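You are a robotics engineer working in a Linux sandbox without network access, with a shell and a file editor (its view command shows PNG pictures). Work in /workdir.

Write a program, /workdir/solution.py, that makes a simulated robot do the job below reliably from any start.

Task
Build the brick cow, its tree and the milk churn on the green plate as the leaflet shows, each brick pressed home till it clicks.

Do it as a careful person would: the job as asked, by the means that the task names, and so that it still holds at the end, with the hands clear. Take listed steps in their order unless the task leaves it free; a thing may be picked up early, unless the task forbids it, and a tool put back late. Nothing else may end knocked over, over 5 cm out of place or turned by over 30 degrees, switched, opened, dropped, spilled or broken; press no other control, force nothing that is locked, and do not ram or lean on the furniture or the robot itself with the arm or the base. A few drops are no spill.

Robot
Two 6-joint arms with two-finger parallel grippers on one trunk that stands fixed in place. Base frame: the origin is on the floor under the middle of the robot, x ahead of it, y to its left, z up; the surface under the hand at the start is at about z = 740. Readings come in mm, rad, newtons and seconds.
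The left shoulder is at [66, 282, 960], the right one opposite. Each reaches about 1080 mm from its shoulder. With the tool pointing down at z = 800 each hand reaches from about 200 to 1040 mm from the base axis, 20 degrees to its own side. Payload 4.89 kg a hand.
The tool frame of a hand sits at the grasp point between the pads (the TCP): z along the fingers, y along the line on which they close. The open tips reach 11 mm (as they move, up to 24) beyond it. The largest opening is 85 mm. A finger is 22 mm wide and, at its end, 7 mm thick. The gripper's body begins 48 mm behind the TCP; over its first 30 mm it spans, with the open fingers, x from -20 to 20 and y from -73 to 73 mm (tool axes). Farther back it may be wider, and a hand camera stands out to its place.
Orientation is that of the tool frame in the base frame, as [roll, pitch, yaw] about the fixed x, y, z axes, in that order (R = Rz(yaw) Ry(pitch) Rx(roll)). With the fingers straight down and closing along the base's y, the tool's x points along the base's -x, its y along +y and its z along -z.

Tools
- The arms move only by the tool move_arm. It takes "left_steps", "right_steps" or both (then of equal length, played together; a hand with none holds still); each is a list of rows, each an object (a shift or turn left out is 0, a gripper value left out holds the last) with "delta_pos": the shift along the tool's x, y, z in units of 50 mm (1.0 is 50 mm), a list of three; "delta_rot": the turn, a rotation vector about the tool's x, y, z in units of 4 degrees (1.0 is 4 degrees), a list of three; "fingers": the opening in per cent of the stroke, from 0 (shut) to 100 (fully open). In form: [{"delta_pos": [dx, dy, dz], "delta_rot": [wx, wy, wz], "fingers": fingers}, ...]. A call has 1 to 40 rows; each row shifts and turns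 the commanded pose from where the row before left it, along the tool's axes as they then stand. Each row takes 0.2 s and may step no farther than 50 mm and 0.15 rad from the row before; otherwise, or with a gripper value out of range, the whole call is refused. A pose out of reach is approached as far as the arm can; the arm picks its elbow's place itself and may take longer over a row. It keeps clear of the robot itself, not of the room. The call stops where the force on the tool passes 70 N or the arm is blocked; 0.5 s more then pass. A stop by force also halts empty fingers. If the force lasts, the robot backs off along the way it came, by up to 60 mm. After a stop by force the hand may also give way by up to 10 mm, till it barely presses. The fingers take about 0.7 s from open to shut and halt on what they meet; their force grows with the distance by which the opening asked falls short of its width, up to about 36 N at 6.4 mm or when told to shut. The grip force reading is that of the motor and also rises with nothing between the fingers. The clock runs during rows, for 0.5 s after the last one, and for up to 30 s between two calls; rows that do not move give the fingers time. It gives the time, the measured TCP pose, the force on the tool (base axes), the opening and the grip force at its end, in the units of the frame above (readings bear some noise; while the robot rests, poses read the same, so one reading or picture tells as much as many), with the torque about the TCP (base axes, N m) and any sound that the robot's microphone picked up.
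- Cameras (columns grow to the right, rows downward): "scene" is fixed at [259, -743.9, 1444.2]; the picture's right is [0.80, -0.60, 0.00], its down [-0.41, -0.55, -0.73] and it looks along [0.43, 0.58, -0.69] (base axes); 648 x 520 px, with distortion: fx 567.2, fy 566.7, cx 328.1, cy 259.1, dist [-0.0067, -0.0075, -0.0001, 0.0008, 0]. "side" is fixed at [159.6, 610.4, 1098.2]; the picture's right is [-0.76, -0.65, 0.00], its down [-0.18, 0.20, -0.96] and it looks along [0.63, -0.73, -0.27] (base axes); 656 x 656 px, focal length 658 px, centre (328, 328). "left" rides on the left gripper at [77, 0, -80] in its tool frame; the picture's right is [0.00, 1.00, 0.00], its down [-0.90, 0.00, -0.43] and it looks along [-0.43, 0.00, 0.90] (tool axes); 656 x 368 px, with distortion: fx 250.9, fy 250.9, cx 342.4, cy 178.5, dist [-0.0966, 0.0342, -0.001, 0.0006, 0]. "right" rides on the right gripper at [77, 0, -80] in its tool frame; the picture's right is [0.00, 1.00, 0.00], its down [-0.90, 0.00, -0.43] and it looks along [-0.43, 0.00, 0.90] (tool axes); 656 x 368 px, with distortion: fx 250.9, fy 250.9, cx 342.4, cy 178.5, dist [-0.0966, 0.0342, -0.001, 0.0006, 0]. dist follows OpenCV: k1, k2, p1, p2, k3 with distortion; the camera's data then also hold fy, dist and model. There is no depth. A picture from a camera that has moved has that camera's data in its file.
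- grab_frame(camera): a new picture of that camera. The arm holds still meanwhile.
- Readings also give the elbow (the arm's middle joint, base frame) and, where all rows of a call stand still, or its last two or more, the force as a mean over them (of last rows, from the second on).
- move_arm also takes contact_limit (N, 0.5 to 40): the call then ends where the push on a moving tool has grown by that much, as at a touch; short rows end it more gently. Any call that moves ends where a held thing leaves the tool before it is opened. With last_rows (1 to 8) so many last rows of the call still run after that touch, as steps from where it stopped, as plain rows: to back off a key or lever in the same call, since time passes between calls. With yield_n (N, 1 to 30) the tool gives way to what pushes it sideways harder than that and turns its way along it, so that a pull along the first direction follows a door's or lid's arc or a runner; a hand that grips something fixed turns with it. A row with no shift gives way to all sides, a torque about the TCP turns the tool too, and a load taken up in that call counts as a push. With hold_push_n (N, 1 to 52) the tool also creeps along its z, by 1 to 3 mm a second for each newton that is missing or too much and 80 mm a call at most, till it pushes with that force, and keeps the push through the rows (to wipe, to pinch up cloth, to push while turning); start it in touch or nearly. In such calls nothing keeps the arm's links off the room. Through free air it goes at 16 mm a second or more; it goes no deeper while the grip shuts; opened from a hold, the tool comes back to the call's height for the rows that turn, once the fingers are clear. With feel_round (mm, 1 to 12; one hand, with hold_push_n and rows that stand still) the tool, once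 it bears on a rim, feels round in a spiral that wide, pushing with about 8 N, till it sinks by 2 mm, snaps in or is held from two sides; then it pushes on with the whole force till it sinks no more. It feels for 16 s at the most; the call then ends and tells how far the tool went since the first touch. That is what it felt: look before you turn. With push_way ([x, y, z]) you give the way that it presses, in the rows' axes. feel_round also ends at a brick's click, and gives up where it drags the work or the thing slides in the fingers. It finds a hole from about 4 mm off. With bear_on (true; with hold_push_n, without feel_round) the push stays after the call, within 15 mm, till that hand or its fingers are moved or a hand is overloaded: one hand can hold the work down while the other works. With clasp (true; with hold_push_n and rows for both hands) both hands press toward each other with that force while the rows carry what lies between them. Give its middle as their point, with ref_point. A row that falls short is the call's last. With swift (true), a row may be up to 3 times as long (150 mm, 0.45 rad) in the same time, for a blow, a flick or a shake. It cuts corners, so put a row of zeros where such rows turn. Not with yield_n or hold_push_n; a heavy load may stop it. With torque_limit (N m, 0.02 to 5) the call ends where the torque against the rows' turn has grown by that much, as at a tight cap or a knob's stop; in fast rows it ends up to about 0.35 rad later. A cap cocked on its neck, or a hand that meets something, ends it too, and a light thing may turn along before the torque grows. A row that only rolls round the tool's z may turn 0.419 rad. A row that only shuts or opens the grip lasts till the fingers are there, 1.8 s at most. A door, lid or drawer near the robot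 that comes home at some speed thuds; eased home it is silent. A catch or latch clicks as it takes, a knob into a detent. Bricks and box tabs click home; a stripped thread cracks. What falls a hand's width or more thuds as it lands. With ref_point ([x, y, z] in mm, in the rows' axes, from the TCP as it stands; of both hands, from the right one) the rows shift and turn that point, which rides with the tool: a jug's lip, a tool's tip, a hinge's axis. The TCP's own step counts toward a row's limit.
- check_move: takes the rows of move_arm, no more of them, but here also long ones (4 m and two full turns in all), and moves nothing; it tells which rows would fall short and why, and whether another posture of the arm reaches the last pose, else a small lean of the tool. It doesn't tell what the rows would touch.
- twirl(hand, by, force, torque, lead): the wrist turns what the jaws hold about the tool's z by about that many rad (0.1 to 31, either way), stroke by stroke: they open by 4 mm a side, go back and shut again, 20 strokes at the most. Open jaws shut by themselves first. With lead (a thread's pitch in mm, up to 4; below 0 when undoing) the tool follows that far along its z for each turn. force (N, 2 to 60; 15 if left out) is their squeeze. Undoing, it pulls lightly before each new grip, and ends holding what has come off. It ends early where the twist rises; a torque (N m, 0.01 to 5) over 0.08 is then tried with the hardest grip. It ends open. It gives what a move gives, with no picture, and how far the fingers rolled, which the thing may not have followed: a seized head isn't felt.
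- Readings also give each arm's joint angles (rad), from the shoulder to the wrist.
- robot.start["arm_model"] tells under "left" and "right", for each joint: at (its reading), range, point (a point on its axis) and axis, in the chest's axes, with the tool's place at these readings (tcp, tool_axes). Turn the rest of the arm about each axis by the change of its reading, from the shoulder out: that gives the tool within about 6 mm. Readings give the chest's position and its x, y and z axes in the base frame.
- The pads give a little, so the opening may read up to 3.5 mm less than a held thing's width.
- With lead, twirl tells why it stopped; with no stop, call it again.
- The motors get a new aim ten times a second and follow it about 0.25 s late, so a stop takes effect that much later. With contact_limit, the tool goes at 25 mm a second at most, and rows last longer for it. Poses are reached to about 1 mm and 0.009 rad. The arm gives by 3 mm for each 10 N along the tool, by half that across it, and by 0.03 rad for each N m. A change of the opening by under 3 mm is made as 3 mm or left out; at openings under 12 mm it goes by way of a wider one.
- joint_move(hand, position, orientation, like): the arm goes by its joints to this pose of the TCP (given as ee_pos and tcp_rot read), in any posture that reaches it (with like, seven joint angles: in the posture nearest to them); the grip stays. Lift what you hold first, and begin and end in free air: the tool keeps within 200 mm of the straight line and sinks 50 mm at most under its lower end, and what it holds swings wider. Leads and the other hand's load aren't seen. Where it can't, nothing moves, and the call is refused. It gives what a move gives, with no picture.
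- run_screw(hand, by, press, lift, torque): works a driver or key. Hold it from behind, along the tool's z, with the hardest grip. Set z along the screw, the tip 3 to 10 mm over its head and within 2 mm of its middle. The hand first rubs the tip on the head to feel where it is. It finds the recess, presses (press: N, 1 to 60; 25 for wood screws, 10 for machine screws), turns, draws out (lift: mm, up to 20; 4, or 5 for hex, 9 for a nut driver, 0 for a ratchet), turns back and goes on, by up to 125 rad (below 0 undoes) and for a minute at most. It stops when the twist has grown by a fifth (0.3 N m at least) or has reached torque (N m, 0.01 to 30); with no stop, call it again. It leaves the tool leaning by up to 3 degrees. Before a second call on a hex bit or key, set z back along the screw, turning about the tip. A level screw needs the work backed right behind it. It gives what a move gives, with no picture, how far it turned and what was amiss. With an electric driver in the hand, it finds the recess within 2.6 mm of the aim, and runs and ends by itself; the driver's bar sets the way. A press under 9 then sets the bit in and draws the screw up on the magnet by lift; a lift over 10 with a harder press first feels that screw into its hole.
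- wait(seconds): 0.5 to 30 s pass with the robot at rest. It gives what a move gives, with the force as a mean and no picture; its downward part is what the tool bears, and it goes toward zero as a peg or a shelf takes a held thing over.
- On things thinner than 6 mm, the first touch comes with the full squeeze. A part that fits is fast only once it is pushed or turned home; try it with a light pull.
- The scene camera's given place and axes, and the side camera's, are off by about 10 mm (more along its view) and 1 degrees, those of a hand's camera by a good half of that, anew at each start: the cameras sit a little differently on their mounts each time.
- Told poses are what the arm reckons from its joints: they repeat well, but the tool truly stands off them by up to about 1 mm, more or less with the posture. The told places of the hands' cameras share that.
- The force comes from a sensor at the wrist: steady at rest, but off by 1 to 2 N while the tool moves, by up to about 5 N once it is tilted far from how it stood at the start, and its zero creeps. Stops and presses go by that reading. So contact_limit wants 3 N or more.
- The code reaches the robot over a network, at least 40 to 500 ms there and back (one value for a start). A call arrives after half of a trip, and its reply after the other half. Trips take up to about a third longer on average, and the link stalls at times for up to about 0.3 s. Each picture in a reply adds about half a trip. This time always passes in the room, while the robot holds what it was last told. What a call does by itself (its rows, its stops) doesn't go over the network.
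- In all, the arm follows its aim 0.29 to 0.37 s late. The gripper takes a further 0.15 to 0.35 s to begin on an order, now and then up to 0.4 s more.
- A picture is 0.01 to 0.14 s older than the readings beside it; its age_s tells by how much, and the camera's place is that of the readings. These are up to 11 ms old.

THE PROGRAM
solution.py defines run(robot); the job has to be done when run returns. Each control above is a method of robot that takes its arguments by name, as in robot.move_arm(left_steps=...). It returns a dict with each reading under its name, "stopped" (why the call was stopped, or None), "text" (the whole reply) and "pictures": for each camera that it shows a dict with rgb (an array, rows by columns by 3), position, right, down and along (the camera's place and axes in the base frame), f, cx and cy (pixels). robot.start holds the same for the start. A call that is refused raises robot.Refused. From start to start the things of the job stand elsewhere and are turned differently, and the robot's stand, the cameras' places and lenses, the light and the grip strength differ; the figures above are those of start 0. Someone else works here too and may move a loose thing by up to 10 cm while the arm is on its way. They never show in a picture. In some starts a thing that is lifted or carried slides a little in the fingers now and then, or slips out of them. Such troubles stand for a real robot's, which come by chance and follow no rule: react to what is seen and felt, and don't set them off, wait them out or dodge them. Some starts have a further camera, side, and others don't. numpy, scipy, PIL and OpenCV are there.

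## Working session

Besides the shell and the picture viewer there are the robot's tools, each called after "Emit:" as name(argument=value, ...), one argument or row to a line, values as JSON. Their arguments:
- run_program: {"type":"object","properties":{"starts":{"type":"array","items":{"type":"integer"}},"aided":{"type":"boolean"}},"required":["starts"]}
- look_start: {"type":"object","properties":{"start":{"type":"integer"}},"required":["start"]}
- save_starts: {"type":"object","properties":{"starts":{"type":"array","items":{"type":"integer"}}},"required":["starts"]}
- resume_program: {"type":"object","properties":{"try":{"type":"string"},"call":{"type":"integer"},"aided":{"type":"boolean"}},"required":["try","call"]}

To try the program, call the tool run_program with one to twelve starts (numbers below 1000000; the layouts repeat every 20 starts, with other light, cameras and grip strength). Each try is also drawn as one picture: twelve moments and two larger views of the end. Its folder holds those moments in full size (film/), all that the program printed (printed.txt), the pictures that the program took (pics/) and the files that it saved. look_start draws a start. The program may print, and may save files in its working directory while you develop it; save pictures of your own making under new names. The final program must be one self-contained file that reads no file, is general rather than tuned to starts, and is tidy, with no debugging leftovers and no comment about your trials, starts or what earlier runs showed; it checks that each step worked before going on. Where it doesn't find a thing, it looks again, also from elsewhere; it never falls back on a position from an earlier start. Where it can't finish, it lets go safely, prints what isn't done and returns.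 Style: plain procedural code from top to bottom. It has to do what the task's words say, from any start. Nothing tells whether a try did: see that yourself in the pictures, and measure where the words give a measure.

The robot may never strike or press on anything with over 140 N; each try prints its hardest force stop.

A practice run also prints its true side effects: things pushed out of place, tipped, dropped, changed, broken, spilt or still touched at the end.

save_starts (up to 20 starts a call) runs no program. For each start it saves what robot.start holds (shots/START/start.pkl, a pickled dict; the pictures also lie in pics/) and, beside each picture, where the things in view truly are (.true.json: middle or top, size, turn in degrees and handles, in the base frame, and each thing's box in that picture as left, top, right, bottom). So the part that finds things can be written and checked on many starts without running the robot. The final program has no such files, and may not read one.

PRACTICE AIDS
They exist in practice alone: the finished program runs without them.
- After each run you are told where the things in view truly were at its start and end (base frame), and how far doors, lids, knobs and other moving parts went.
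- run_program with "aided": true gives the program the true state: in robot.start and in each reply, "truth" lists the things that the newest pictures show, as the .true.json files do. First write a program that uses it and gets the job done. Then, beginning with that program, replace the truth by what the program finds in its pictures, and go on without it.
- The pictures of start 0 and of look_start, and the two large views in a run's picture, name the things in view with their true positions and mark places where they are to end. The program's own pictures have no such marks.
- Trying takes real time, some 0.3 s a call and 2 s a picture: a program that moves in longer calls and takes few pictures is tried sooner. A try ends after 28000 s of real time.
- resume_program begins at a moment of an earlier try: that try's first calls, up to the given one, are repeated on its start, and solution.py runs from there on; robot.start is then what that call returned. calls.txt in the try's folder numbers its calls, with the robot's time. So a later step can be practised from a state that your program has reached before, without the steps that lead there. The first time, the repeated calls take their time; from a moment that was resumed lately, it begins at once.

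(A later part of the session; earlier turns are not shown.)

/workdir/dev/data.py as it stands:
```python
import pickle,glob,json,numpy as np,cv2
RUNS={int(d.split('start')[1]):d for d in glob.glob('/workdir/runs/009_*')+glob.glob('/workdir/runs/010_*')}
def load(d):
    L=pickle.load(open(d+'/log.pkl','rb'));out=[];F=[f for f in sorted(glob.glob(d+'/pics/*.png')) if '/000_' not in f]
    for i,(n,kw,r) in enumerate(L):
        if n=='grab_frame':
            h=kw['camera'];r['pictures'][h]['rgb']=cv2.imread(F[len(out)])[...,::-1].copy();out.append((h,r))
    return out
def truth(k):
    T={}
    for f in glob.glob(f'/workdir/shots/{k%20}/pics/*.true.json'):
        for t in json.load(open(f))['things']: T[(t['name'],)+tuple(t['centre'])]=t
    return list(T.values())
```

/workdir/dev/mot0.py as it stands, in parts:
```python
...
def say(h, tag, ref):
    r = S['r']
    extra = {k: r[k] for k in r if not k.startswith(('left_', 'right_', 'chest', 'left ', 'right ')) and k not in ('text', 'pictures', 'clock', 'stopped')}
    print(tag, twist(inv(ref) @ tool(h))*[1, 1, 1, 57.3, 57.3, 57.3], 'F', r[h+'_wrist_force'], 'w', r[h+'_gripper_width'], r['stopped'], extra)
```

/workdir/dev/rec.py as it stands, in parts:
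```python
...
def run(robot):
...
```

View /workdir/pics/a.png

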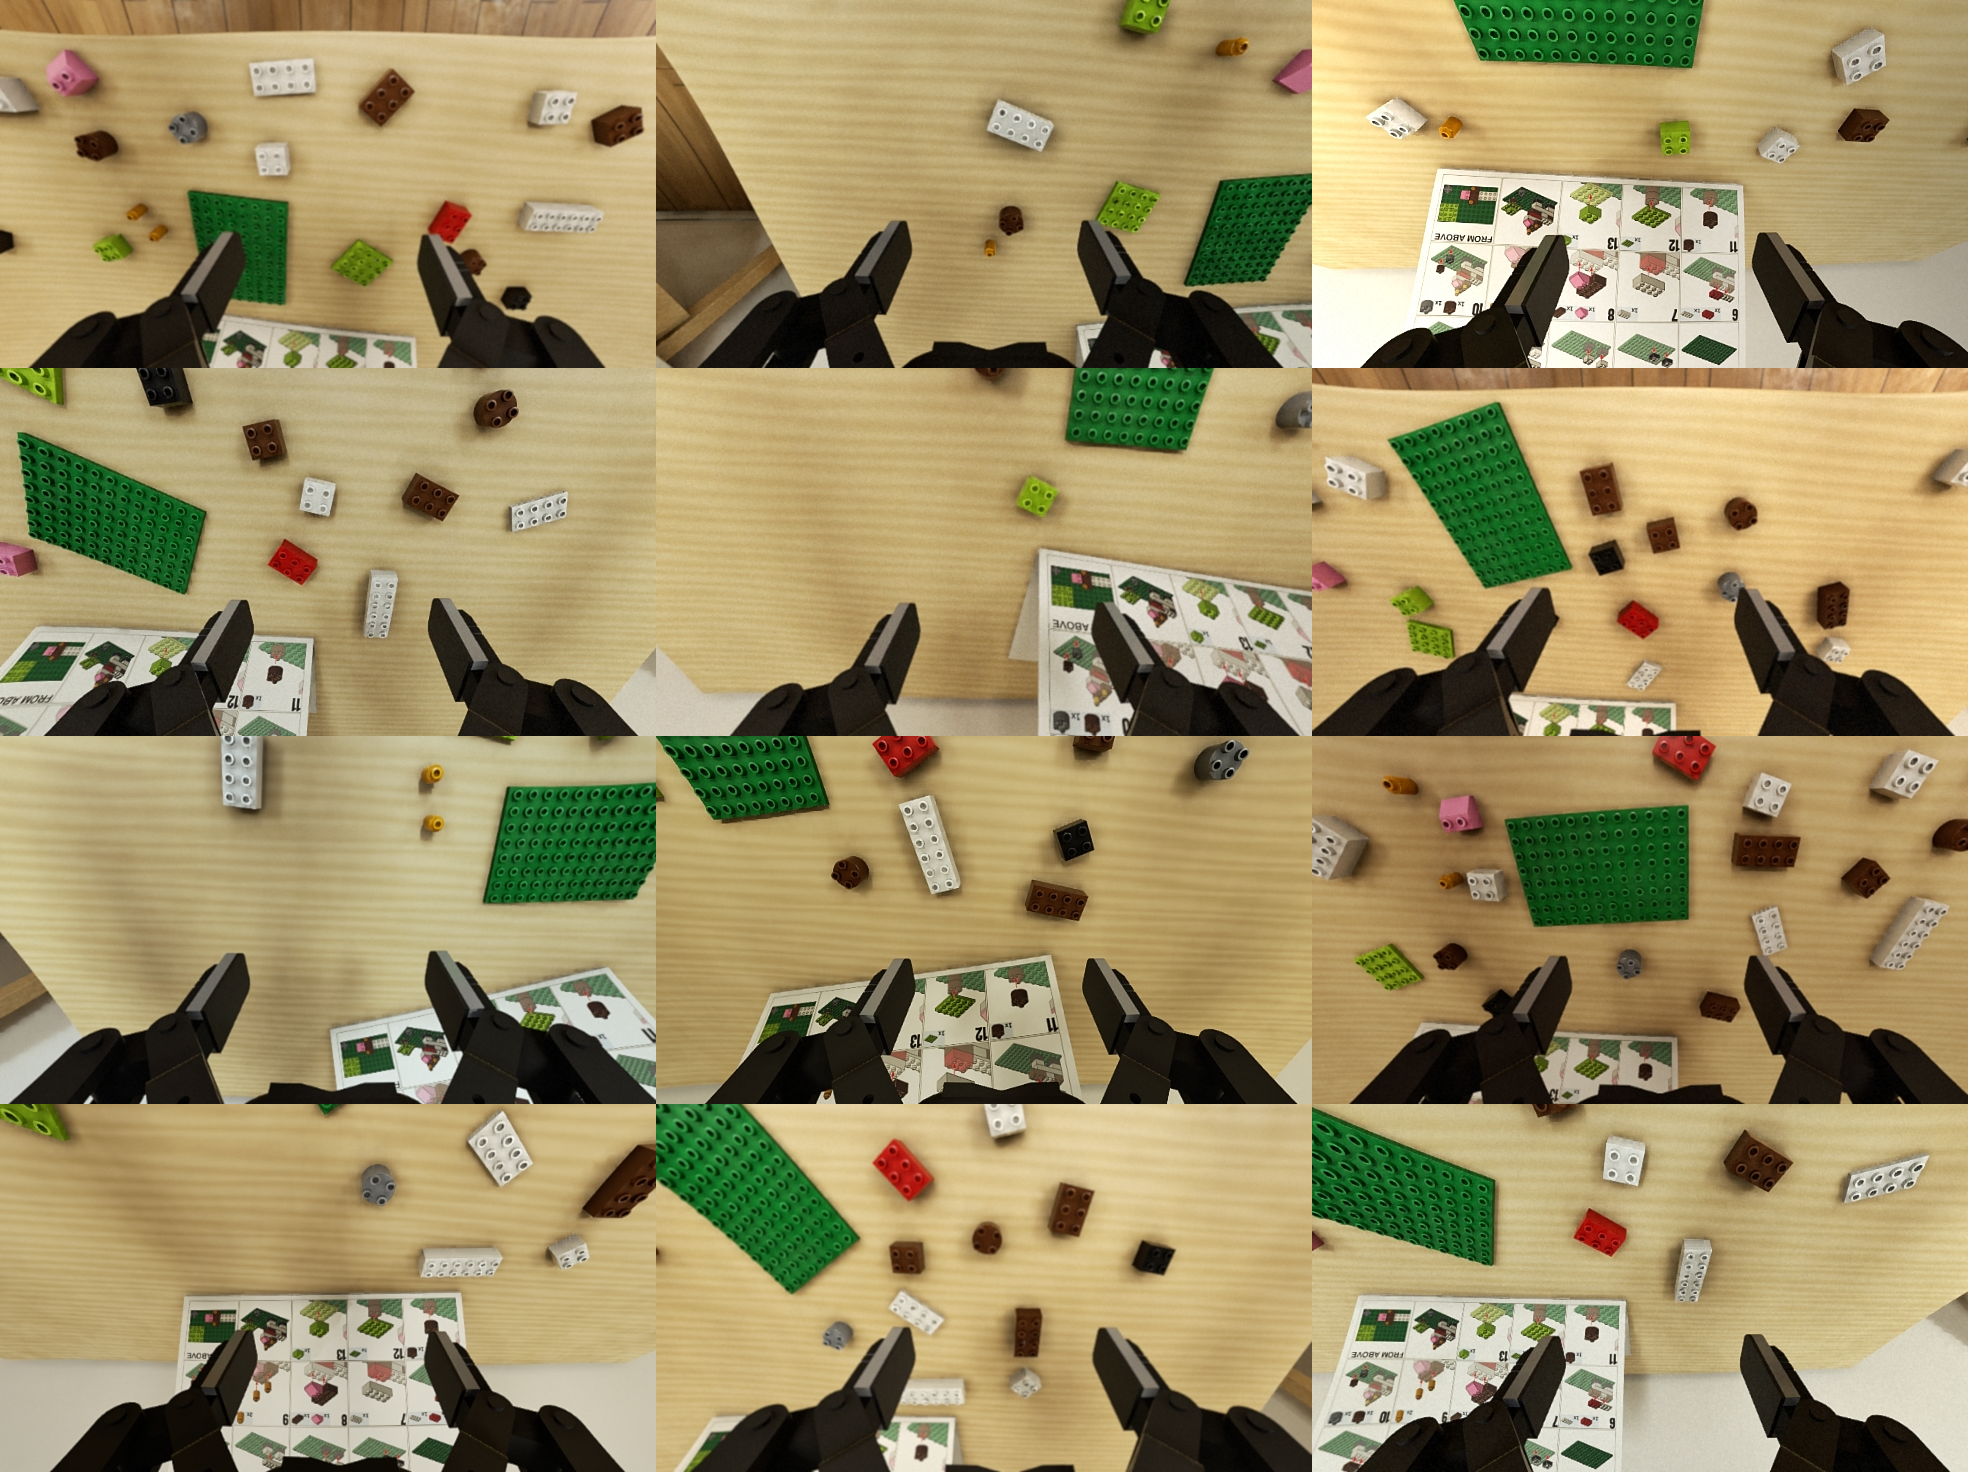

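```bash
cd /workdir && cat > src/1_head.py <<'E'
"""Builds the brick cow, its tree and the milk churn on the green plate.

The hand cameras survey the table and are calibrated on the plate's studs. Each
brick is then found again from close by, gripped, lined up over its studs and
pressed till it clicks. Lengths are in mm, angles in rad, poses are 4 x 4 matrices.
"""
import cv2
import numpy as np
from scipy.optimize import least_squares
from scipy.spatial.transform import Rotation

PITCH, BRICK, THIN = 16.0, 19.2, 6.4
STUD_HEIGHT, STUD_RADIUS, HOLE_RADIUS = 4.5, 4.7, 2.7

# Colour, shape, studs along x, studs along y, height. A part's frame is at the middle of its underside.
PLATE = 'green base plate'
KINDS = {
    PLATE: ('green', 'box', 12, 8, THIN),
    'black 2x2': ('black', 'box', 2, 2, BRICK),
    'white 2x2': ('white', 'box', 2, 2, BRICK),
    'white 2x4': ('white', 'box', 4, 2, BRICK),
    'white 2x6': ('white', 'box', 6, 2, BRICK),
    'white 2x4 plate': ('white', 'box', 4, 2, THIN),
    'brown 2x2': ('brown', 'box', 2, 2, BRICK),
    'brown 2x3': ('brown', 'box', 3, 2, BRICK),
    'brown 2x4': ('brown', 'box', 4, 2, BRICK),
    'brown round': ('brown', 'round', 2, 2, BRICK),
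    'red 2x3': ('red', 'box', 3, 2, BRICK),
    'pink slope': ('pink', 'slope', 2, 2, BRICK),
    'yellow round': ('yellow', 'round', 1, 1, BRICK),
    'grey round': ('grey', 'round', 2, 2, BRICK),
    'lime 4x4 plate': ('lime', 'box', 4, 4, THIN),
    'lime 2x2': ('lime', 'box', 2, 2, BRICK),
}

# The leaflet, in its order: the part, its middle in studs from the plate's corner,
# the height of its underside over the plate in bricks, and its quarter turns.
LEAFLET = [
    ('black 2x2', 1, 2, 0, 0), ('black 2x2', 5, 2, 0, 0),
    ('white 2x2', 1, 2, 1, 0), ('white 2x2', 5, 2, 1, 0),
    ('white 2x6', 3, 2, 2, 0),
    ('brown 2x2', 1, 2, 3, 0), ('white 2x2', 3, 2, 3, 0), ('brown 2x3', 5.5, 2, 3, 0),
    ('white 2x4 plate', 2, 2, 4, 0), ('red 2x3', 5.5, 2, 4, 0),
    ('white 2x4', 6, 2, 5, 0),
    ('brown 2x4', 5, 2, 6, 1), ('pink slope', 7, 2, 6, 0),
    ('yellow round', 5.5, 0.5, 7, 0), ('yellow round', 5.5, 3.5, 7, 0),
    ('brown round', 10, 6, 0, 0), ('grey round', 11, 1, 0, 0),
    ('brown round', 10, 6, 1, 0),
    ('lime 4x4 plate', 10, 6, 2, 0),
    ('lime 2x2', 10, 6, 7 / 3, 0),
]

SIDE = {'left': 1, 'right': -1}
TABLE_GUESS = 740.0
CAMERA_MOUNT = np.array([[0, -0.90278, -0.43010, 77], [1, 0, 0, 0], [0, -0.43010, 0.90278, -80], [0, 0, 0, 1]])

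# What the program knows as it goes; run() fills it.
state = {}
inv = np.linalg.inv


# ---------------------------------------------------------------- poses and shapes

def frame(position, rotation):
    pose = np.eye(4)
    pose[:3, :3], pose[:3, 3] = rotation.as_matrix(), position
    return pose


def flat(x, y, z, yaw=0.0):
    c, s = np.cos(yaw), np.sin(yaw)
    return np.array([[c, -s, 0, x], [s, c, 0, y], [0, 0, 1, z], [0, 0, 0, 1]])


def stance(x, y, z, yaw=0.0, tilt=0.0):
    """A tool pose with the fingers down, or tilted towards the yaw's direction, and the camera behind them."""
    return frame((x, y, z), Rotation.from_euler('yz', [np.pi - tilt, yaw]))


def nudge(six):
    return frame(six[:3], Rotation.from_rotvec(six[3:6]))


def six_of(pose):
    return np.r_[pose[:3, 3], Rotation.from_matrix(pose[:3, :3]).as_rotvec()]


def carry(pose, points):
    return points @ pose[:3, :3].T + pose[:3, 3]


def wrap(angle):
    return (angle + np.pi) % (2 * np.pi) - np.pi


def heading(pose):
    return np.arctan2(-pose[0, 1], pose[1, 1])


def half_size(kind):
    return np.array(KINDS[kind][2:4]) * PITCH / 2 - 0.1


def studs_of(kind, every_cell=False):
    _, shape, along, across, _ = KINDS[kind]
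    cells = PITCH * np.array([[i - (along - 1) / 2, j - (across - 1) / 2] for i in range(along) for j in range(across)])
    return cells[cells[:, 0] < 0] if shape == 'slope' and not every_cell else cells


def outside(kind, xy):
    """How far points of a part's own frame lie outside its footprint; below 0 inside."""
    if KINDS[kind][1] == 'round':
        return np.hypot(xy[..., 0], xy[..., 1]) - half_size(kind)[0]
    over = np.abs(xy[..., :2]) - half_size(kind)
    return np.linalg.norm(np.maximum(over, 0), axis=-1) + np.minimum(over.max(-1), 0)


def circle(count):
    angles = (np.arange(count) + 0.5) * 2 * np.pi / count
    return np.stack([np.cos(angles), np.sin(angles)], 1)


def top_outline(kind):
    """Points round a part's level top, 2 mm apart, and their outward normals."""
    shape, (a, b) = KINDS[kind][1], half_size(kind)
    if shape == 'round':
        normals = circle(int(np.pi * a))
        return a * normals, normals
    front = 0 if shape == 'slope' else a
    edge = [(x, s * b, 0, s) for s in (-1, 1) for x in np.arange(2 - a, front - 1, 2)]
    edge += [(x, y, s, 0) for x, s in ((-a, -1), (front, 1)) for y in np.arange(2 - b, b - 1, 2)]
    return np.array(edge)[:, :2], np.array(edge)[:, 2:]


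def box_corners(low, high):
    return np.array([[x, y, z] for x in (low[0], high[0]) for y in (low[1], high[1]) for z in (low[2], high[2])], float)


def fingertip(opening):
    """How far the fingertips reach beyond the TCP."""
    return np.sqrt(57 ** 2 - (opening / 2 - 6) ** 2) - 32.8


def gripper_boxes(opening):
    """Boxes in the tool frame that hold the pads, the knuckles, the body, the wrist and the camera."""
    tip, half = fingertip(opening), opening / 2
    boxes = [((-11, s * half, tip - 38), (11, s * (half + 7.5), tip)) for s in (-1, 1)]
    boxes += [((-11, s * half, tip - 38), (11, s * (half + 12), tip - 24)) for s in (-1, 1)]
    boxes += [((-20, s * half, tip - 62), (20, s * (half + 32), tip - 36)) for s in (-1, 1)]
    return boxes + [((-20, -75, -103), (20, 75, -48)), ((-56, -45, -300), (45, 45, -84)), ((38, -22, -116), (97, 22, -84))]

E
cat > src/3_see.py <<'E'

# ---------------------------------------------------------------- pictures

# Log colour against the bare table: red over green, blue over green and brightness, each with its spread.
TINTS = {
    'table': ((0.02, -0.03, -0.15), (0.05, 0.085, 0.40)),
    'white': ((-0.08, 0.26, 0.05), (0.05, 0.075, 0.22)),
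    'grey': ((-0.12, 0.34, -0.65), (0.06, 0.09, 0.22)),
    'black': ((-0.02, 0.20, -1.90), (0.10, 0.14, 0.35)),
    'brown': ((0.43, -0.30, -1.30), (0.12, 0.17, 0.35)),
    'red': ((1.45, 0.07, -1.20), (0.30, 0.20, 0.40)),
    'pink': ((0.35, 0.42, -0.10), (0.14, 0.12, 0.35)),
    'yellow': ((0.32, -1.25, -0.80), (0.13, 0.35, 0.40)),
    'lime': ((-0.33, -1.25, -0.70), (0.10, 0.35, 0.40)),
    'green': ((-1.30, -0.58, -1.20), (0.28, 0.20, 0.45)),
}


def tint_of(rgb):
    logs = np.log(cv2.GaussianBlur(rgb, (0, 0), 1.0) + 12)
    return np.dstack([logs[..., 0] - logs[..., 1], logs[..., 2] - logs[..., 1], logs.mean(-1)])


def make_view(hand, reply):
    """A hand camera's picture with the pose of the tool and the colour class of each pixel."""
    picture = reply['pictures'][hand]
    axes = np.array([picture['right'], picture['down'], picture['along']]).T
    rgb = picture['rgb'].astype(np.float32)
    tint = tint_of(rgb)
    wood = tint[(abs(tint[..., 0] - 0.17) < 0.17) & (abs(tint[..., 1] + 0.42) < 0.25) & (tint[..., 2] > 4)]
    if len(wood) > 3000:
        state['wood'][hand] = np.median(wood[wood[:, 2] >= np.median(wood[:, 2])], axis=0)
    tint -= state['wood'][hand]
    misfit = [(((tint - np.float32(mean)) / np.float32(spread)) ** 2).sum(-1) + 2 * np.log(np.prod(spread))
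              for mean, spread in TINTS.values()]
    return {'hand': hand, 'opening': reply[hand + '_gripper_width'],
            'tool': frame(reply[hand + '_ee_pos'], Rotation.from_matrix(axes @ CAMERA_MOUNT[:3, :3].T)),
            'image': cv2.GaussianBlur(16 * np.sqrt(rgb + 4), (0, 0), 0.6), 'colour': np.argmin(misfit, axis=0),
            'focal': np.array([picture['f'], picture.get('fy', picture['f'])]),
            'centre': np.array([picture['cx'], picture['cy']]), 'dist': np.array(picture.get('dist', np.zeros(5)))}


def camera_of(view):
    return view['tool'] @ state['mount'][view['hand']]


def pixels(view, points):
    """Where points of the camera's own frame fall in the picture."""
    depth = np.maximum(points[..., 2], 1e-3)
    x, y = np.clip(points[..., 0] / depth, -2, 2), np.clip(points[..., 1] / depth, -2, 2)
    k1, k2, p1, p2, k3 = view['dist']
    r = x * x + y * y
    radial = 1 + r * (k1 + r * (k2 + r * k3))
    bent = [x * radial + 2 * p1 * x * y + p2 * (r + 2 * x * x), y * radial + p1 * (r + 2 * y * y) + 2 * p2 * x * y]
    return np.stack(bent, -1) * view['focal'] + view['centre']


def sample(image, uv):
    uv = uv.astype(np.float32)
    return cv2.remap(image, uv[..., 0], uv[..., 1], cv2.INTER_LINEAR)


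def unhidden(view, held=()):
    """1 where neither the gripper nor a further box in the tool frame covers the picture, else 0."""
    mask = np.ones(view['image'].shape[:2], np.uint8)
    to_camera = inv(state['mount'][view['hand']])
    for corners in [box_corners(*box) for box in gripper_boxes(view['opening'])[:7]] + list(held):
        between = (corners[:, None] + corners[None]).reshape(-1, 3) / 2
        cv2.fillConvexPoly(mask, cv2.convexHull(pixels(view, carry(to_camera, between)).round().astype(np.int32)), 0)
    return cv2.erode(mask, np.ones((5, 5), np.uint8), borderValue=0).astype(np.float32)


def painted(view, colour):
    return (view['colour'] == list(TINTS).index(colour)).astype(np.float32)


def from_above(views, xs, ys, z, layers):
    """Resamples each view on a level grid; gives the mean of layers(view, uv), the nearest views counting most."""
    grid = np.stack(np.meshgrid(xs, ys, [z], indexing='ij'), -1)[:, :, 0]
    total, weights = 0.0, np.zeros(grid.shape[:2], np.float32)
    for view in views:
        camera = camera_of(view)
        steep = (camera[2, 3] - z) / np.linalg.norm(grid - camera[:3, 3], axis=-1)
        if steep.max() > 0.6:
            uv = pixels(view, carry(inv(camera), grid))
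            weight = (sample(view['seen'], uv) > 0.99) * np.maximum(steep - 0.55, 0) ** 2
            if weight.any():
                total = total + layers(view, uv) * weight[..., None]
                weights += weight
    return (total / np.maximum(weights, 1e-9)[..., None]).astype(np.float32), weights


# ---------------------------------------------------------------- finding parts

def stud_layer(view, uv):
    """How much each spot looks like a bright ring round a dark hole, from -1 to 1."""
    grey = sample(view['image'], uv).mean(-1)
    radius = np.hypot(*np.mgrid[-4:5, -4:5])
    disc = (radius < 4.3) / np.float32((radius < 4.3).sum())
    ring = np.tanh(radius - HOLE_RADIUS)
    ring -= (ring * disc).sum()
    ring /= np.sqrt((ring ** 2 * disc).sum())
    variance = cv2.filter2D(grey ** 2, -1, disc) - cv2.filter2D(grey, -1, disc) ** 2
    return (cv2.filter2D(grey, -1, ring * disc) / np.sqrt(np.maximum(variance, 0) + 6))[..., None]


def top_layers(view, uv, colour):
    """The edges' direction as cosine and sine of its double, and 1 or -1 for having the colour or not."""
    image = sample(view['image'], uv)
    gx, gy = np.gradient(image, axis=(0, 1))
    strength = (gx * gx + gy * gy).sum(-1) + 60
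    return np.dstack([(gx * gx - gy * gy).sum(-1) / strength, 2 * (gx * gy).sum(-1) / strength,
                      2 * sample(painted(view, colour), uv) - 1])


def symmetry(kind):
    """The smallest turn that leaves a part looking the same."""
    _, shape, along, across, _ = KINDS[kind]
    return 2 * np.pi if shape == 'slope' else np.pi / 2 if along == across else np.pi


def scan(views, kind, places, z, yaws=None):
    """Tries an upright part at each of the places and yaws. Gives the best evidence, its share of the most and the pose."""
    colour, _, _, _, height = KINDS[kind]
    reach = np.linalg.norm(half_size(kind))
    if yaws is None:
        yaws = np.arange(0, symmetry(kind), 2.5 / reach)
    low = np.floor(places.min(0) - reach - 12)
    xs, ys = (np.arange(a, b + reach + 12) for a, b in zip(low, places.max(0)))
    holes = from_above(views, xs, ys, z + height + STUD_HEIGHT, lambda view, uv: stud_layer(view, uv) - 0.25)[0]
    tops = from_above(views, xs, ys, z + height, lambda view, uv: top_layers(view, uv, colour))[0]
    if tops.shape[-1] < 3:
        return 0.0, 0.0, flat(*places[0], z)
    holes, (cosine, sine, dye) = holes.ravel(), tops.reshape(-1, 3).T.copy()
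    studs, (rim, normals) = studs_of(kind), top_outline(kind)
    face = (studs_of(kind, True)[:, None] + 6 * circle(4)).reshape(-1, 2)
    face = face[outside(kind, face) < -1]
    index = np.round(places - low).astype(int) @ [len(ys), 1]
    best = (-np.inf, None)
    for yaw in yaws:
        turn = flat(0, 0, 0, yaw)[:2, :2].T
        at_studs, at_rim, at_face = (index[:, None] + np.round(points @ turn).astype(int) @ [len(ys), 1]
                                     for points in (studs, rim, face))
        double = 2 * (np.arctan2(normals[:, 1], normals[:, 0]) + yaw)
        score = 2 * holes[at_studs].sum(1) + 0.12 * dye[at_face].sum(1)
        score += 0.08 * (cosine[at_rim] @ np.cos(double) + sine[at_rim] @ np.sin(double) - 0.35 * len(rim))
        if score.max() > best[0]:
            best = (score.max(), flat(*places[score.argmax()], z, yaw))
    return best[0], best[0] / (1.5 * len(studs) + 0.12 * len(face) + 0.052 * len(rim)), best[1]


def square_round(xy, span):
    steps = np.arange(-span, span + 1)
    return np.round(xy[:2]) + np.stack(np.meshgrid(steps, steps), -1).reshape(-1, 2)


def edge_model(kind, pose=np.eye(4)):
    """A part's stud holes and top outline as rows of point, outward normal and 1 for a hole."""
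    studs, height = studs_of(kind), KINDS[kind][4]
    ring = circle(8 if kind == PLATE else 16)
    rows = [(*(stud + HOLE_RADIUS * n), height + STUD_HEIGHT, *n, 0, 1) for stud in studs for n in ring]
    rows = np.array(rows + [(*point, height, *n, 0, 0) for point, n in zip(*top_outline(kind))])
    return np.c_[carry(pose, rows[:, :3]), rows[:, 3:6] @ pose[:3, :3].T, rows[:, 6]]


def in_sight(model, eye, parts):
    """Which points of an edge model no body or stud of the parts hides from the eye."""
    free = np.ones(len(model), bool)
    for kind, pose in parts:
        points, height = carry(inv(pose), model[:, :3]), KINDS[kind][4]
        rays = carry(inv(pose), eye) - points
        rays /= np.maximum(rays[:, 2:], 1e-3)
        for level in np.linspace(0, height, 6):
            rise = level - points[:, 2:]
            free &= (rise[:, 0] < 0.5) | (outside(kind, points + rise * rays) > 2)
        for level in height + STUD_HEIGHT * np.array([0.01, 0.5, 1]):
            rise = level - points[:, 2:]
            gaps = np.linalg.norm((points + rise * rays)[:, None, :2] - studs_of(kind), axis=-1).min(1)
            free &= (rise[:, 0] < 0.01) | (gaps > STUD_RADIUS + 1)
        free &= (abs(points[:, 2] - height - STUD_HEIGHT + 9) > 9) | (abs(points[:, 2] - height) < 0.1) | \
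                (abs(points[:, 2] - height - STUD_HEIGHT) < 0.1) | (outside(kind, points) > 1)
    return free


def find_edges(view, model, pose, reach):
    """Seeks each model point's edge along its normal. Gives the spots, the normals in the picture and the strengths."""
    points, normals, hole = model[:, :3], model[:, 3:6], model[:, 6:] > 0
    uv = pixels(view, carry(pose, points))
    along = pixels(view, carry(pose, points + 0.1 * np.cross([0, 0, 1], normals))) - uv
    across = np.c_[-along[:, 1], along[:, 0]] / np.maximum(np.linalg.norm(along, axis=1, keepdims=True), 1e-9)
    steps = np.arange(-reach - 1, reach + 1.01, 0.5)
    profile = sample(view['image'], uv[:, None] + steps[:, None] * across[:, None])
    slope, steps = profile[:, 2:] - profile[:, :-2], steps[2:-2]
    slope = np.where(hole, slope.sum(-1) / np.sqrt(3), np.linalg.norm(slope, axis=-1))
    before, here, after = slope[:, :-2], slope[:, 1:-1], slope[:, 2:]
    peaks = ((here >= before) & (here > after)) * here
    best = (np.arange(len(uv)), np.argmax(peaks * np.exp(-0.5 * (steps / reach) ** 2), axis=1))
    offset = steps[best[1]] + 0.25 * (before - after)[best] / np.minimum((before - 2 * here + after)[best], -1e-6)
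    seen = sample(view['seen'], uv[None])[0] > 0.99
    return uv + offset[:, None] * across, across, np.where(peaks[best] > 2, peaks[best], 0) * seen, seen


def fit(view, model, pose, slack, reaches=(3, 2, 1.5, 1.5)):
    """Moves a model's pose till its edges lie on the picture's, by about the slack of each of its six axes.

    Gives the pose and the share of the visible points that found their edge."""
    start, six = inv(camera_of(view)) @ pose, np.zeros(6)
    hold = np.diag(0.5 / np.maximum(slack, 1e-7) ** 2)
    for reach in reaches:
        spots, across, strength, seen = find_edges(view, model, start @ nudge(six), reach)
        for _ in range(3):
            miss, *moved = [((pixels(view, carry(start @ nudge(six + step), model[:, :3])) - spots) * across).sum(1)
                            for step in 1e-4 * np.eye(7, 6, -1)]
            slopes = (np.array(moved) - miss) / 1e-4
            weighted = slopes * np.minimum(strength / 12, 1) / (1 + (4 * miss / reach) ** 2)
            six -= np.linalg.solve(weighted @ slopes.T + hold, weighted @ miss + hold @ six)
    return pose @ nudge(six), ((strength > 0) & (abs(miss) < 0.8)).sum() / max(seen.sum(), 20)


LEVEL = np.array([5, 5, 0, 0, 0, 0.2])
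FREE = np.array([10, 10, 10, 0.1, 0.1, 0.2])


def fit_part(view, kind, pose, slack=LEVEL, reaches=(3, 2, 1.5, 1.5)):
    model = edge_model(kind)
    eye = carry(inv(pose), camera_of(view)[:3, 3])
    return fit(view, model[in_sight(model, eye, [(kind, np.eye(4))])], pose, slack, reaches)

E
cat > /tmp/t1.py <<'E'
import sys;sys.path.insert(0,'/workdir/dev')
from data import *
exec(open('/workdir/src/1_head.py').read()+open('/workdir/src/3_see.py').read())
np.set_printoptions(suppress=True,precision=2,linewidth=200)
import time
def reset():
    state.update(mount={h:CAMERA_MOUNT for h in SIDE},wood={h:np.float32([.17,-.4,5.1]) for h in SIDE})
def views_of(k):
    V=[make_view(h,r) for h,r in load(RUNS[k])]
    for v in V: v['seen']=unhidden(v)
    return V
if __name__=='__main__':
  for k in sorted(RUNS):
    reset();t0=time.time();V=views_of(k)
    t=[t for t in truth(k) if 'base' in t['name']][0]
    W=flat(*t['centre'][:2],740,np.radians(t['yaw']))
    for hand,vs in (('right',V[25:32]),('left',V[32:])):
        P=[];out=[]
        for v in vs:
            s,sh,T=max((scan([v],PLATE,square_round(W[:3,3],14),z,heading(W)+np.radians([-2,0,2])) for z in (730,735,740,745,750)),key=lambda a:a[0])
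            T,q=fit_part(v,PLATE,T,FREE,(4,3,2,2,1.5,1.5));P.append(inv(camera_of(v))@T);out.append((round(sh,2),round(q,2)))
        def res(x):
            return np.concatenate([six_of(inv(W@nudge(x[6:]))@v['tool']@CAMERA_MOUNT@nudge(x[:6])@p)*[1,1,.5,60,60,150] for v,p in zip(vs,P)])
        x=least_squares(res,np.zeros(12),loss='soft_l1',f_scale=.3,x_scale=[1,1,1,.01,.01,.01]*2).x
        r=res(x).reshape(-1,6)
        print(k,hand,(x*([1,1,1,57.3,57.3,57.3]*2)),'rms',np.sqrt((r**2).mean(0)),min(o[0] for o in out).round(2),min(o[1] for o in out).round(2))
    print(time.time()-t0)
E
python3 /tmp/t1.py
```

```text
Traceback (most recent call last):
  File "/tmp/t1.py", line 14, in <module>
    reset();t0=time.time();V=views_of(k)
                             ~~~~~~~~^^^
  File "/tmp/t1.py", line 9, in views_of
    V=[make_view(h,r) for h,r in load(RUNS[k])]
       ~~~~~~~~~^^^^^
  File "<string>", line 187, in make_view
KeyError: 'right_gripper_width'
```

```bash
cd /workdir && python3 - <<'E'
import pickle
L=pickle.load(open('runs/009_start1/log.pkl','rb'))
print(L[3]); print(L[2][2])
E
```

```text
('grab_frame', {'camera': 'right'}, {'stopped': None, 'taken': '', 'pictures': {'right': {'position': array([ 393.3,  -99. , 1009.9]), 'right': array([-2.e-04,  1.e+00,  8.e-04]), 'down': array([ 9.023e-01, -2.000e-04,  4.311e-01]), 'along': array([ 4.311e-01,  9.000e-04, -9.023e-01]), 'f': 250.9, 'cx': 342.4, 'cy': 178.5, 'fy': 250.9, 'dist': array([-0.0966,  0.0342, -0.001 ,  0.0006,  0.    ]), 'model': 'radial', 'age_s': 0.035}}})
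{'stopped': None, 'clock': 5.0, 'left_ee_pos': [520.0, 519.6, 999.0], 'left_tcp_rot': [3.141, 0.0, -3.141], 'left_wrist_force': [-0.5, -0.6, 0.5], 'left_mean force': [-0.24, -0.77, 0.59], 'left_torque': [0.09, -0.09, 0.0], 'left_gripper_width': 85.2, 'left_gripper_force': 0.0, 'left_joint angles': [-0.501, -0.031, 0.0, 1.977, 1.946, 1.571, -0.501], 'left_elbow': [51.1, 406.9, 1385.0], 'right_ee_pos': [469.7, -99.6, 929.5], 'right_tcp_rot': [3.14, 0.0, -3.142], 'right_wrist_force': [0.1, -0.2, -0.1], 'right_mean force': [0.55, 0.51, 0.02], 'right_torque': [0.02, 0.01, 0.0], 'right_gripper_width': 85.2, 'right_gripper_force': 0.1, 'right_joint angles': [0.401, 0.166, 0.0, 1.963, 2.129, 1.569, 0.403], 'right_elbow': [121.8, -385.9, 1378.9], "right joints allow a turn about the tool's z of": [2.618, -3.316], 'chest position': [-0.2, 0.2, 960.0], 'chest axes': [[1.0, 0.0, 0.0], [0.0, 1.0, 0.0], [0.0, 0.0, 1.0]], 'pictures': {}}
```

```bash
cd /workdir && python3 - <<'E'
s=open('dev/data.py').read()
s=s.replace("        if n=='grab_frame':\n","        if n!='grab_frame': last=r\n        else:\n").replace("out.append((h,r))","out.append((h,{**last,**r}))")
open('dev/data.py','w').write(s)
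E
python3 - <<'E'
import sys;sys.path.insert(0,'/tmp')
from t1 import *
for k in (1,5,12):
  D=load(RUNS[k])
  for hand in SIDE:
    o=[]
    for h,r in D:
        if h!=hand: continue
        p=r['pictures'][h];R=np.array([p['right'],p['down'],p['along']]).T@CAMERA_MOUNT[:3,:3].T
        R2=Rotation.from_euler('xyz',r[h+'_tcp_rot']).as_matrix()
        o.append(np.r_[R.T@(p['position']-r[h+'_ee_pos']),1000*Rotation.from_matrix(R.T@R2).as_rotvec()])
    o=np.array(o);print(k,hand,o.mean(0),o.std(0),abs(o-o.mean(0)).max(0))
E
python3 /tmp/t1.py
```

```text
1 left [ 76.53   0.03 -79.59  -0.78   0.83   0.42] [0.25 0.34 0.17 0.78 0.62 0.75] [0.51 0.68 0.29 1.38 1.17 1.09]
1 right [ 76.52   0.44 -80.35  -0.94   1.08   0.71] [0.3  0.26 0.2  0.7  0.79 0.59] [0.88 0.86 0.49 1.35 2.83 1.55]
5 left [ 77.09   0.26 -79.61  -0.8   -0.93   0.08] [0.24 0.2  0.15 0.55 0.8  0.59] [0.48 0.44 0.29 0.87 2.08 1.27]
5 right [ 77.29   0.24 -80.09  -0.52  -1.09   0.04] [0.23 0.23 0.16 0.61 0.48 0.7 ] [0.49 0.51 0.34 1.28 1.25 1.55]
12 left [ 76.8    0.3  -79.63   0.79   0.22  -0.64] [0.26 0.2  0.14 0.6  0.75 0.48] [0.51 0.35 0.36 1.72 1.53 1.31]
12 right [ 77.03   0.38 -80.26   0.31   0.65  -0.84] [0.23 0.18 0.19 0.55 0.64 0.58] [0.5  0.55 0.5  1.26 1.18 1.14]
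1 right [ 5.85 -2.91 -4.6  -0.08 -0.14 -0.34  0.55  0.34  0.01 -0.06 -0.23  0.05] rms [0.22 0.11 0.07 0.07 0.05 0.08] 0.59 0.79
1 left [-3.11  2.43 -3.55  0.03  0.4   0.46 -0.04  0.21 -1.08  0.02 -0.12  0.1 ] rms [0.07 0.22 0.18 0.12 0.06 0.08] 0.36 0.89
6.536484956741333
2 right [ 3.43  1.5  -9.02 -0.4  -0.37  0.37  0.05  0.12 -0.42 -0.05 -0.07 -0.45] rms [0.12 0.07 0.07 0.07 0.04 0.08] 0.7 0.92
2 left [ 0.36  4.    8.22 -0.2   0.33 -0.41 -0.61 -0.77 -0.48 -0.04 -0.07 -0.35] rms [0.12 0.29 0.16 0.1  0.09 0.08] 0.34 0.93
6.738951683044434
3 right [-4.2  -1.54  3.9  -0.11  0.73  0.47 -0.07 -0.04 -0.95  0.01  0.02 -0.37] rms [0.1  0.07 0.06 0.06 0.06 0.05] 0.56 0.94
3 left [-1.42  1.63  1.84 -0.16  0.76  0.44 -0.91  0.53 -0.99 -0.06  0.04 -0.17] rms [0.08 0.27 0.15 0.15 0.08 0.21] 0.51 0.67
6.437992334365845
5 right [ 1.61 -2.03 13.63 -0.25 -0.12  0.78  0.1  -0.04 -0.59  0.01  0.06 -0.24] rms [0.09 0.11 0.09 0.03 0.06 0.09] 0.43 0.92
5 left [ 2.27 -1.06 -2.56  0.03 -0.3   0.62  0.27 -0.15 -0.44 -0.06  0.04 -0.21] rms [0.11 0.13 0.12 0.09 0.07 0.13] 0.31 0.95
6.83586049079895
7 right [-3.45 -3.35 -4.98  0.04  0.07  0.08 -0.26  0.9  -0.26 -0.04 -0.1   0.03] rms [0.07 0.07 0.1  0.08 0.06 0.09] 0.63 0.92
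7 left [-2.32  2.19  2.11 -0.18 -0.01  0.42  0.18 -0.63 -0.11 -0.06 -0.25  0.07] rms [0.11 0.11 0.08 0.04 0.08 0.06] 0.57 0.94
6.503332614898682
9 right [-4.83 -0.06  1.37 -0.54  0.08 -0.65  0.27 -0.69  0.09  0.02  0.12 -0.32] rms [6.03 0.11 0.06 0.05 0.03 0.09] 0.38 0.91
9 left [ 4.37  2.39  0.67 -0.82  0.2  -0.12 -0.05  0.35 -0.42  0.03  0.1  -0.38] rms [0.09 0.11 0.1  0.07 0.08 0.07] 0.56 0.89
6.353586435317993
12 right [ 2.93  5.32 -2.3  -0.14  0.09  0.66  0.67  0.19 -1.29  0.15 -0.04 -0.25] rms [0.14 0.13 0.14 0.06 0.04 0.05] 0.61 0.96
12 left [ 2.05 -0.15  2.34 -0.24 -0.25 -0.01  0.28  0.37 -0.21  0.21  0.02 -0.27] rms [0.12 0.11 0.09 0.06 0.06 0.09] 0.55 0.89
6.163148880004883
14 right [-1.72 -4.68 -2.25 -0.04  0.1   0.43  0.02  0.12 -0.81  0.13  0.14  0.2 ] rms [0.1  0.06 0.08 0.05 0.04 0.09] 0.55 0.95
14 left [-1.34  1.94 -7.92  0.14  0.52  0.06  0.14  0.33  0.01  0.07  0.2   0.28] rms [0.14 0.08 0.11 0.06 0.07 0.08] 0.57 0.96
6.598476409912109
18 right [-0.75  4.14 -4.15  0.28 -0.3   0.24  0.7   0.07 -0.95 -0.04 -0.03 -0.34] rms [0.09 0.06 0.05 0.04 0.07 0.05] 0.7 0.96
18 left [ 8.63 -2.    0.78  0.14 -0.27  0.28 -0.33  0.21 -0.61  0.04 -0.1  -0.16] rms [0.1  0.1  0.05 0.05 0.06 0.07] 0.57 0.96
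6.5506744384765625
20 right [ 0.57 -0.37 -8.39 -0.06  0.12 -0.3   0.88  0.31  0.26 -0.08 -0.21 -0.54] rms [0.11 0.12 0.09 0.06 0.05 0.1 ] 0.46 0.96
20 left [-2.94  3.19 -1.09  0.43  0.13 -0.07  0.7   0.31 -0.69  0.09 -0.2  -0.51] rms [0.1  0.19 0.12 0.12 0.08 0.14] 0.56 0.76
6.533993244171143
```

```bash
cd /workdir && cat > /tmp/t2.py <<'E'
from t1 import *
A=[]
for k in sorted(RUNS):
    reset();V=views_of(k);D=load(RUNS[k])
    t=[t for t in truth(k) if 'base' in t['name']][0]
    W=flat(*t['centre'][:2],740,np.radians(t['yaw']))
    for hand,sl in (('right',slice(25,32)),('left',slice(32,39))):
        if k==9 and hand=='right': continue
        P=[];vs=V[sl]
        for v in vs:
            s,sh,T=max((scan([v],PLATE,square_round(W[:3,3],14),z,heading(W)+np.radians([-2,0,2])) for z in (730,735,740,745,750)),key=lambda a:a[0])
            T,q=fit_part(v,PLATE,T,FREE,(4,3,2,2,1.5,1.5));P.append(inv(camera_of(v))@T)
        A.append((hand,W,P,[(v['tool'],r['pictures'][h]['position'],r[h+'_tcp_rot']) for v,(h,r) in zip(vs,D[sl])]))
pickle.dump(A,open('/tmp/cal.pkl','wb'))
for mode in ('ee','cam','mix','eerot'):
    R=[]
    for hand,W,P,I in A:
        Ts=[]
        for T,c,rpy in I:
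            T=T.copy();pc=c-T[:3,:3]@CAMERA_MOUNT[:3,3]
            if mode=='cam':T[:3,3]=pc
            if mode=='mix':T[:3,3]=(pc+T[:3,3])/2
            if mode=='eerot':T[:3,:3]=Rotation.from_euler('xyz',rpy).as_matrix()
            Ts.append(T)
        res=lambda x:np.concatenate([six_of(inv(W@nudge(x[6:]))@T@CAMERA_MOUNT@nudge(x[:6])@p)*[1,1,.5,60,60,150] for T,p in zip(Ts,P)])
        x=least_squares(res,np.zeros(12),x_scale=[1,1,1,.01,.01,.01]*2).x
        R.append(res(x).reshape(-1,6))
    print(mode,np.sqrt((np.vstack(R)**2).mean(0)).round(3)*1000)
E
cd /tmp && python3 t2.py
```

```text
ee [114. 139. 104.  80.  66.  96.]
cam [123. 131.  96.  81.  66.  96.]
mix [ 98. 118.  93.  79.  65.  96.]
eerot [115. 143. 104.  91.  72. 123.]
```

```bash
cd /workdir && cat > /tmp/t3.py <<'E'
from t1 import *
EA=[];CA=[];RA=[]
for k in sorted(RUNS):
    L=pickle.load(open(RUNS[k]+'/log.pkl','rb'))
    aim={h:frame(L[0][2][h+'_ee_pos'],Rotation.from_euler('xyz',L[0][2][h+'_tcp_rot'])) for h in SIDE}
    out={h:[] for h in SIDE}
    for n,kw,r in L[1:]:
        if n=='move_arm':
            last=r
            for h in SIDE:
                for row in kw.get(h+'_steps',[]):
                    if row: aim[h]=aim[h]@nudge(np.r_[np.array(row['delta_pos'])*50,np.radians(np.array(row['delta_rot'])*4)])
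        else:
            h=kw['camera'];p=r['pictures'][h];R=np.array([p['right'],p['down'],p['along']]).T@CAMERA_MOUNT[:3,:3].T
            out[h].append(np.r_[last[h+'_ee_pos']-aim[h][:3,3],p['position']-R@CAMERA_MOUNT[:3,3]-aim[h][:3,3],1000*Rotation.from_matrix(R@aim[h][:3,:3].T).as_rotvec()])
    for h in SIDE:
        o=np.array(out[h]);
        if k in(1,5): print(k,h);print(o[:8])
        o=o[:-7];o=np.diff(o,axis=0)/np.sqrt(2);EA.append(o)
o=np.vstack(EA);print(o.std(0),[np.sqrt(max(0,np.mean(o[:,i]*o[:,i+3]))).round(2) for i in range(3)])
E
cd /tmp && python3 t3.py
```

```text
1 left
[[-0.1  -0.6  -0.8   0.28 -0.66 -1.13 -1.29 -0.98  0.65]
 [ 0.2   0.1  -1.3   0.65 -0.16 -1.55 -1.24 -0.66  0.6 ]
 [-0.4  -0.3  -0.8   0.45 -0.48 -1.44 -1.48 -0.71  0.51]
 [-0.4  -0.3  -1.    0.34 -0.44 -1.27 -1.15 -0.44  0.7 ]
 [-0.3  -0.3  -0.8   0.36 -0.41 -1.   -2.41 -1.92 -1.03]
 [-0.1   0.   -1.1   0.44 -0.17 -1.62 -2.69 -1.72 -1.5 ]
 [-0.5  -0.3  -0.9   0.14 -0.3  -1.16 -1.13 -1.78 -0.16]
 [-0.5   0.3  -0.9   0.29  0.14 -1.32 -0.78 -2.32 -0.07]]
1 right
[[-0.3   0.4  -0.4   0.39  1.09  0.09  0.85 -1.11  0.2 ]
 [-0.2  -0.3  -0.3   0.1   0.03  0.09  0.29 -1.2   0.11]
 [-0.3  -0.2  -0.2   0.26  0.26 -0.04  0.59 -2.    0.13]
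 [-0.7  -0.2  -1.1  -0.18  0.16 -0.48  0.54 -1.56  0.13]
 [-0.4   0.5  -0.6   0.21  1.05  0.09  1.01 -2.91  2.02]
 [-0.3  -0.5  -0.6   0.11  0.17 -0.08  0.96 -3.13  2.28]
 [-0.3   0.1  -0.6   0.02  0.68 -0.18 -2.78  0.99  2.58]
 [-0.4  -0.2  -0.5   0.07  0.35 -0.44 -2.77  0.46  2.27]]
5 left
[[-0.6   0.5  -0.5  -0.8   0.75 -0.81 -0.79  1.35 -1.12]
 [-0.5   0.7  -0.8  -0.32  0.89 -1.11 -0.6   1.44 -0.82]
 [-0.6   0.7  -0.8  -0.51  0.77 -1.4  -0.58  1.31 -1.13]
 [-0.9   1.   -0.6  -1.02  1.27 -0.82 -0.6   1.57 -1.08]
 [-1.    0.7  -0.5  -1.07  1.09 -0.78  1.09 -1.14 -1.5 ]
 [-1.    0.8   0.2  -0.98  1.23 -0.46  0.73 -1.29 -2.05]
 [-1.    0.2  -0.4  -1.15  0.63 -0.75  0.25  1.89 -1.11]
 [-1.    0.8  -0.7  -0.7   1.38 -0.81  0.44  1.35 -0.78]]
5 right
[[-0.26 -0.54  0.3  -0.76 -0.08  0.2  -0.1   1.26  1.64]
 [-0.16  0.23  0.2  -0.46  0.53  0.21 -0.39  1.22  1.31]
 [-0.26  0.19 -0.1  -0.63  0.49  0.33 -0.31  0.9   1.27]
 [-0.26  0.25 -0.2  -0.64  0.23 -0.08 -0.5   0.99  1.18]
 [ 0.04  0.55  0.2  -0.15  0.7   0.03  0.62  3.6   3.32]
 [ 0.38 -0.05 -0.    0.2   0.31  0.12  1.    3.67  3.35]
 [ 0.18  0.15  0.5  -0.42  0.12  0.79 -0.27  1.35  3.39]
 [ 0.68  0.29  0.3   0.2   0.36  0.31 -0.24  1.13  3.49]]
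[0.22 0.28 0.27 0.24 0.26 0.26 0.95 1.08 0.4 ] [np.float64(0.2), np.float64(0.24), np.float64(0.23)]
```

```bash
cd /workdir && cat > /tmp/t4.py <<'E'
from t1 import *
CAL={}
for k in sorted(RUNS):
    reset();V=views_of(k)
    t=[t for t in truth(k) if 'base' in t['name']][0]
    W=flat(*t['centre'][:2],740,np.radians(t['yaw']));CAL[k]={}
    for hand,vs in (('right',V[25:32]),('left',V[32:])):
        P=[]
        for v in vs:
            s,sh,T=max((scan([v],PLATE,square_round(W[:3,3],14),z,heading(W)+np.radians([-2,0,2])) for z in (730,735,740,745,750)),key=lambda a:a[0])
            T,q=fit_part(v,PLATE,T,FREE,(4,3,2,2,1.5,1.5));P.append(inv(camera_of(v))@T)
        res=lambda x:np.concatenate([six_of(inv(W@nudge(x[6:]))@v['tool']@CAMERA_MOUNT@nudge(x[:6])@p)*[1,1,.5,60,60,150] for v,p in zip(vs,P)])
        x=least_squares(res,np.zeros(12),loss='soft_l1',f_scale=.3,x_scale=[1,1,1,.01,.01,.01]*2).x
        CAL[k][hand]=CAMERA_MOUNT@nudge(x[:6])
pickle.dump(CAL,open('/workdir/dev/cal.pkl','wb'))
E
cat > /tmp/t5.py <<'E'
from t1 import *
CAL=pickle.load(open('/workdir/dev/cal.pkl','rb'))
PAL=np.uint8([(120,170,200),(255,255,255),(150,150,150),(0,0,0),(20,60,120),(0,0,255),(200,130,255),(0,220,255),(0,255,150),(0,120,0)])
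if __name__=='__main__':
  ims=[]
  for k,i in ((1,1),(3,4),(5,18),(12,7),(18,2),(20,4)):
    reset();state['mount']=CAL[k];h,r=load(RUNS[k])[i];v=make_view(h,r);m=unhidden(v)
    im=r['pictures'][h]['rgb'][...,::-1].copy();im[cv2.morphologyEx(m,cv2.MORPH_GRADIENT,np.ones((2,2)))>0]=(255,0,0)
    ims+=[im,PAL[v['colour']]]
  cv2.imwrite('/workdir/pics/a.png',np.vstack([np.hstack(ims[i:i+2]) for i in range(0,12,2)]))
E
cd /tmp && python3 t4.py && python3 t5.py
```

```text
(no output)
```

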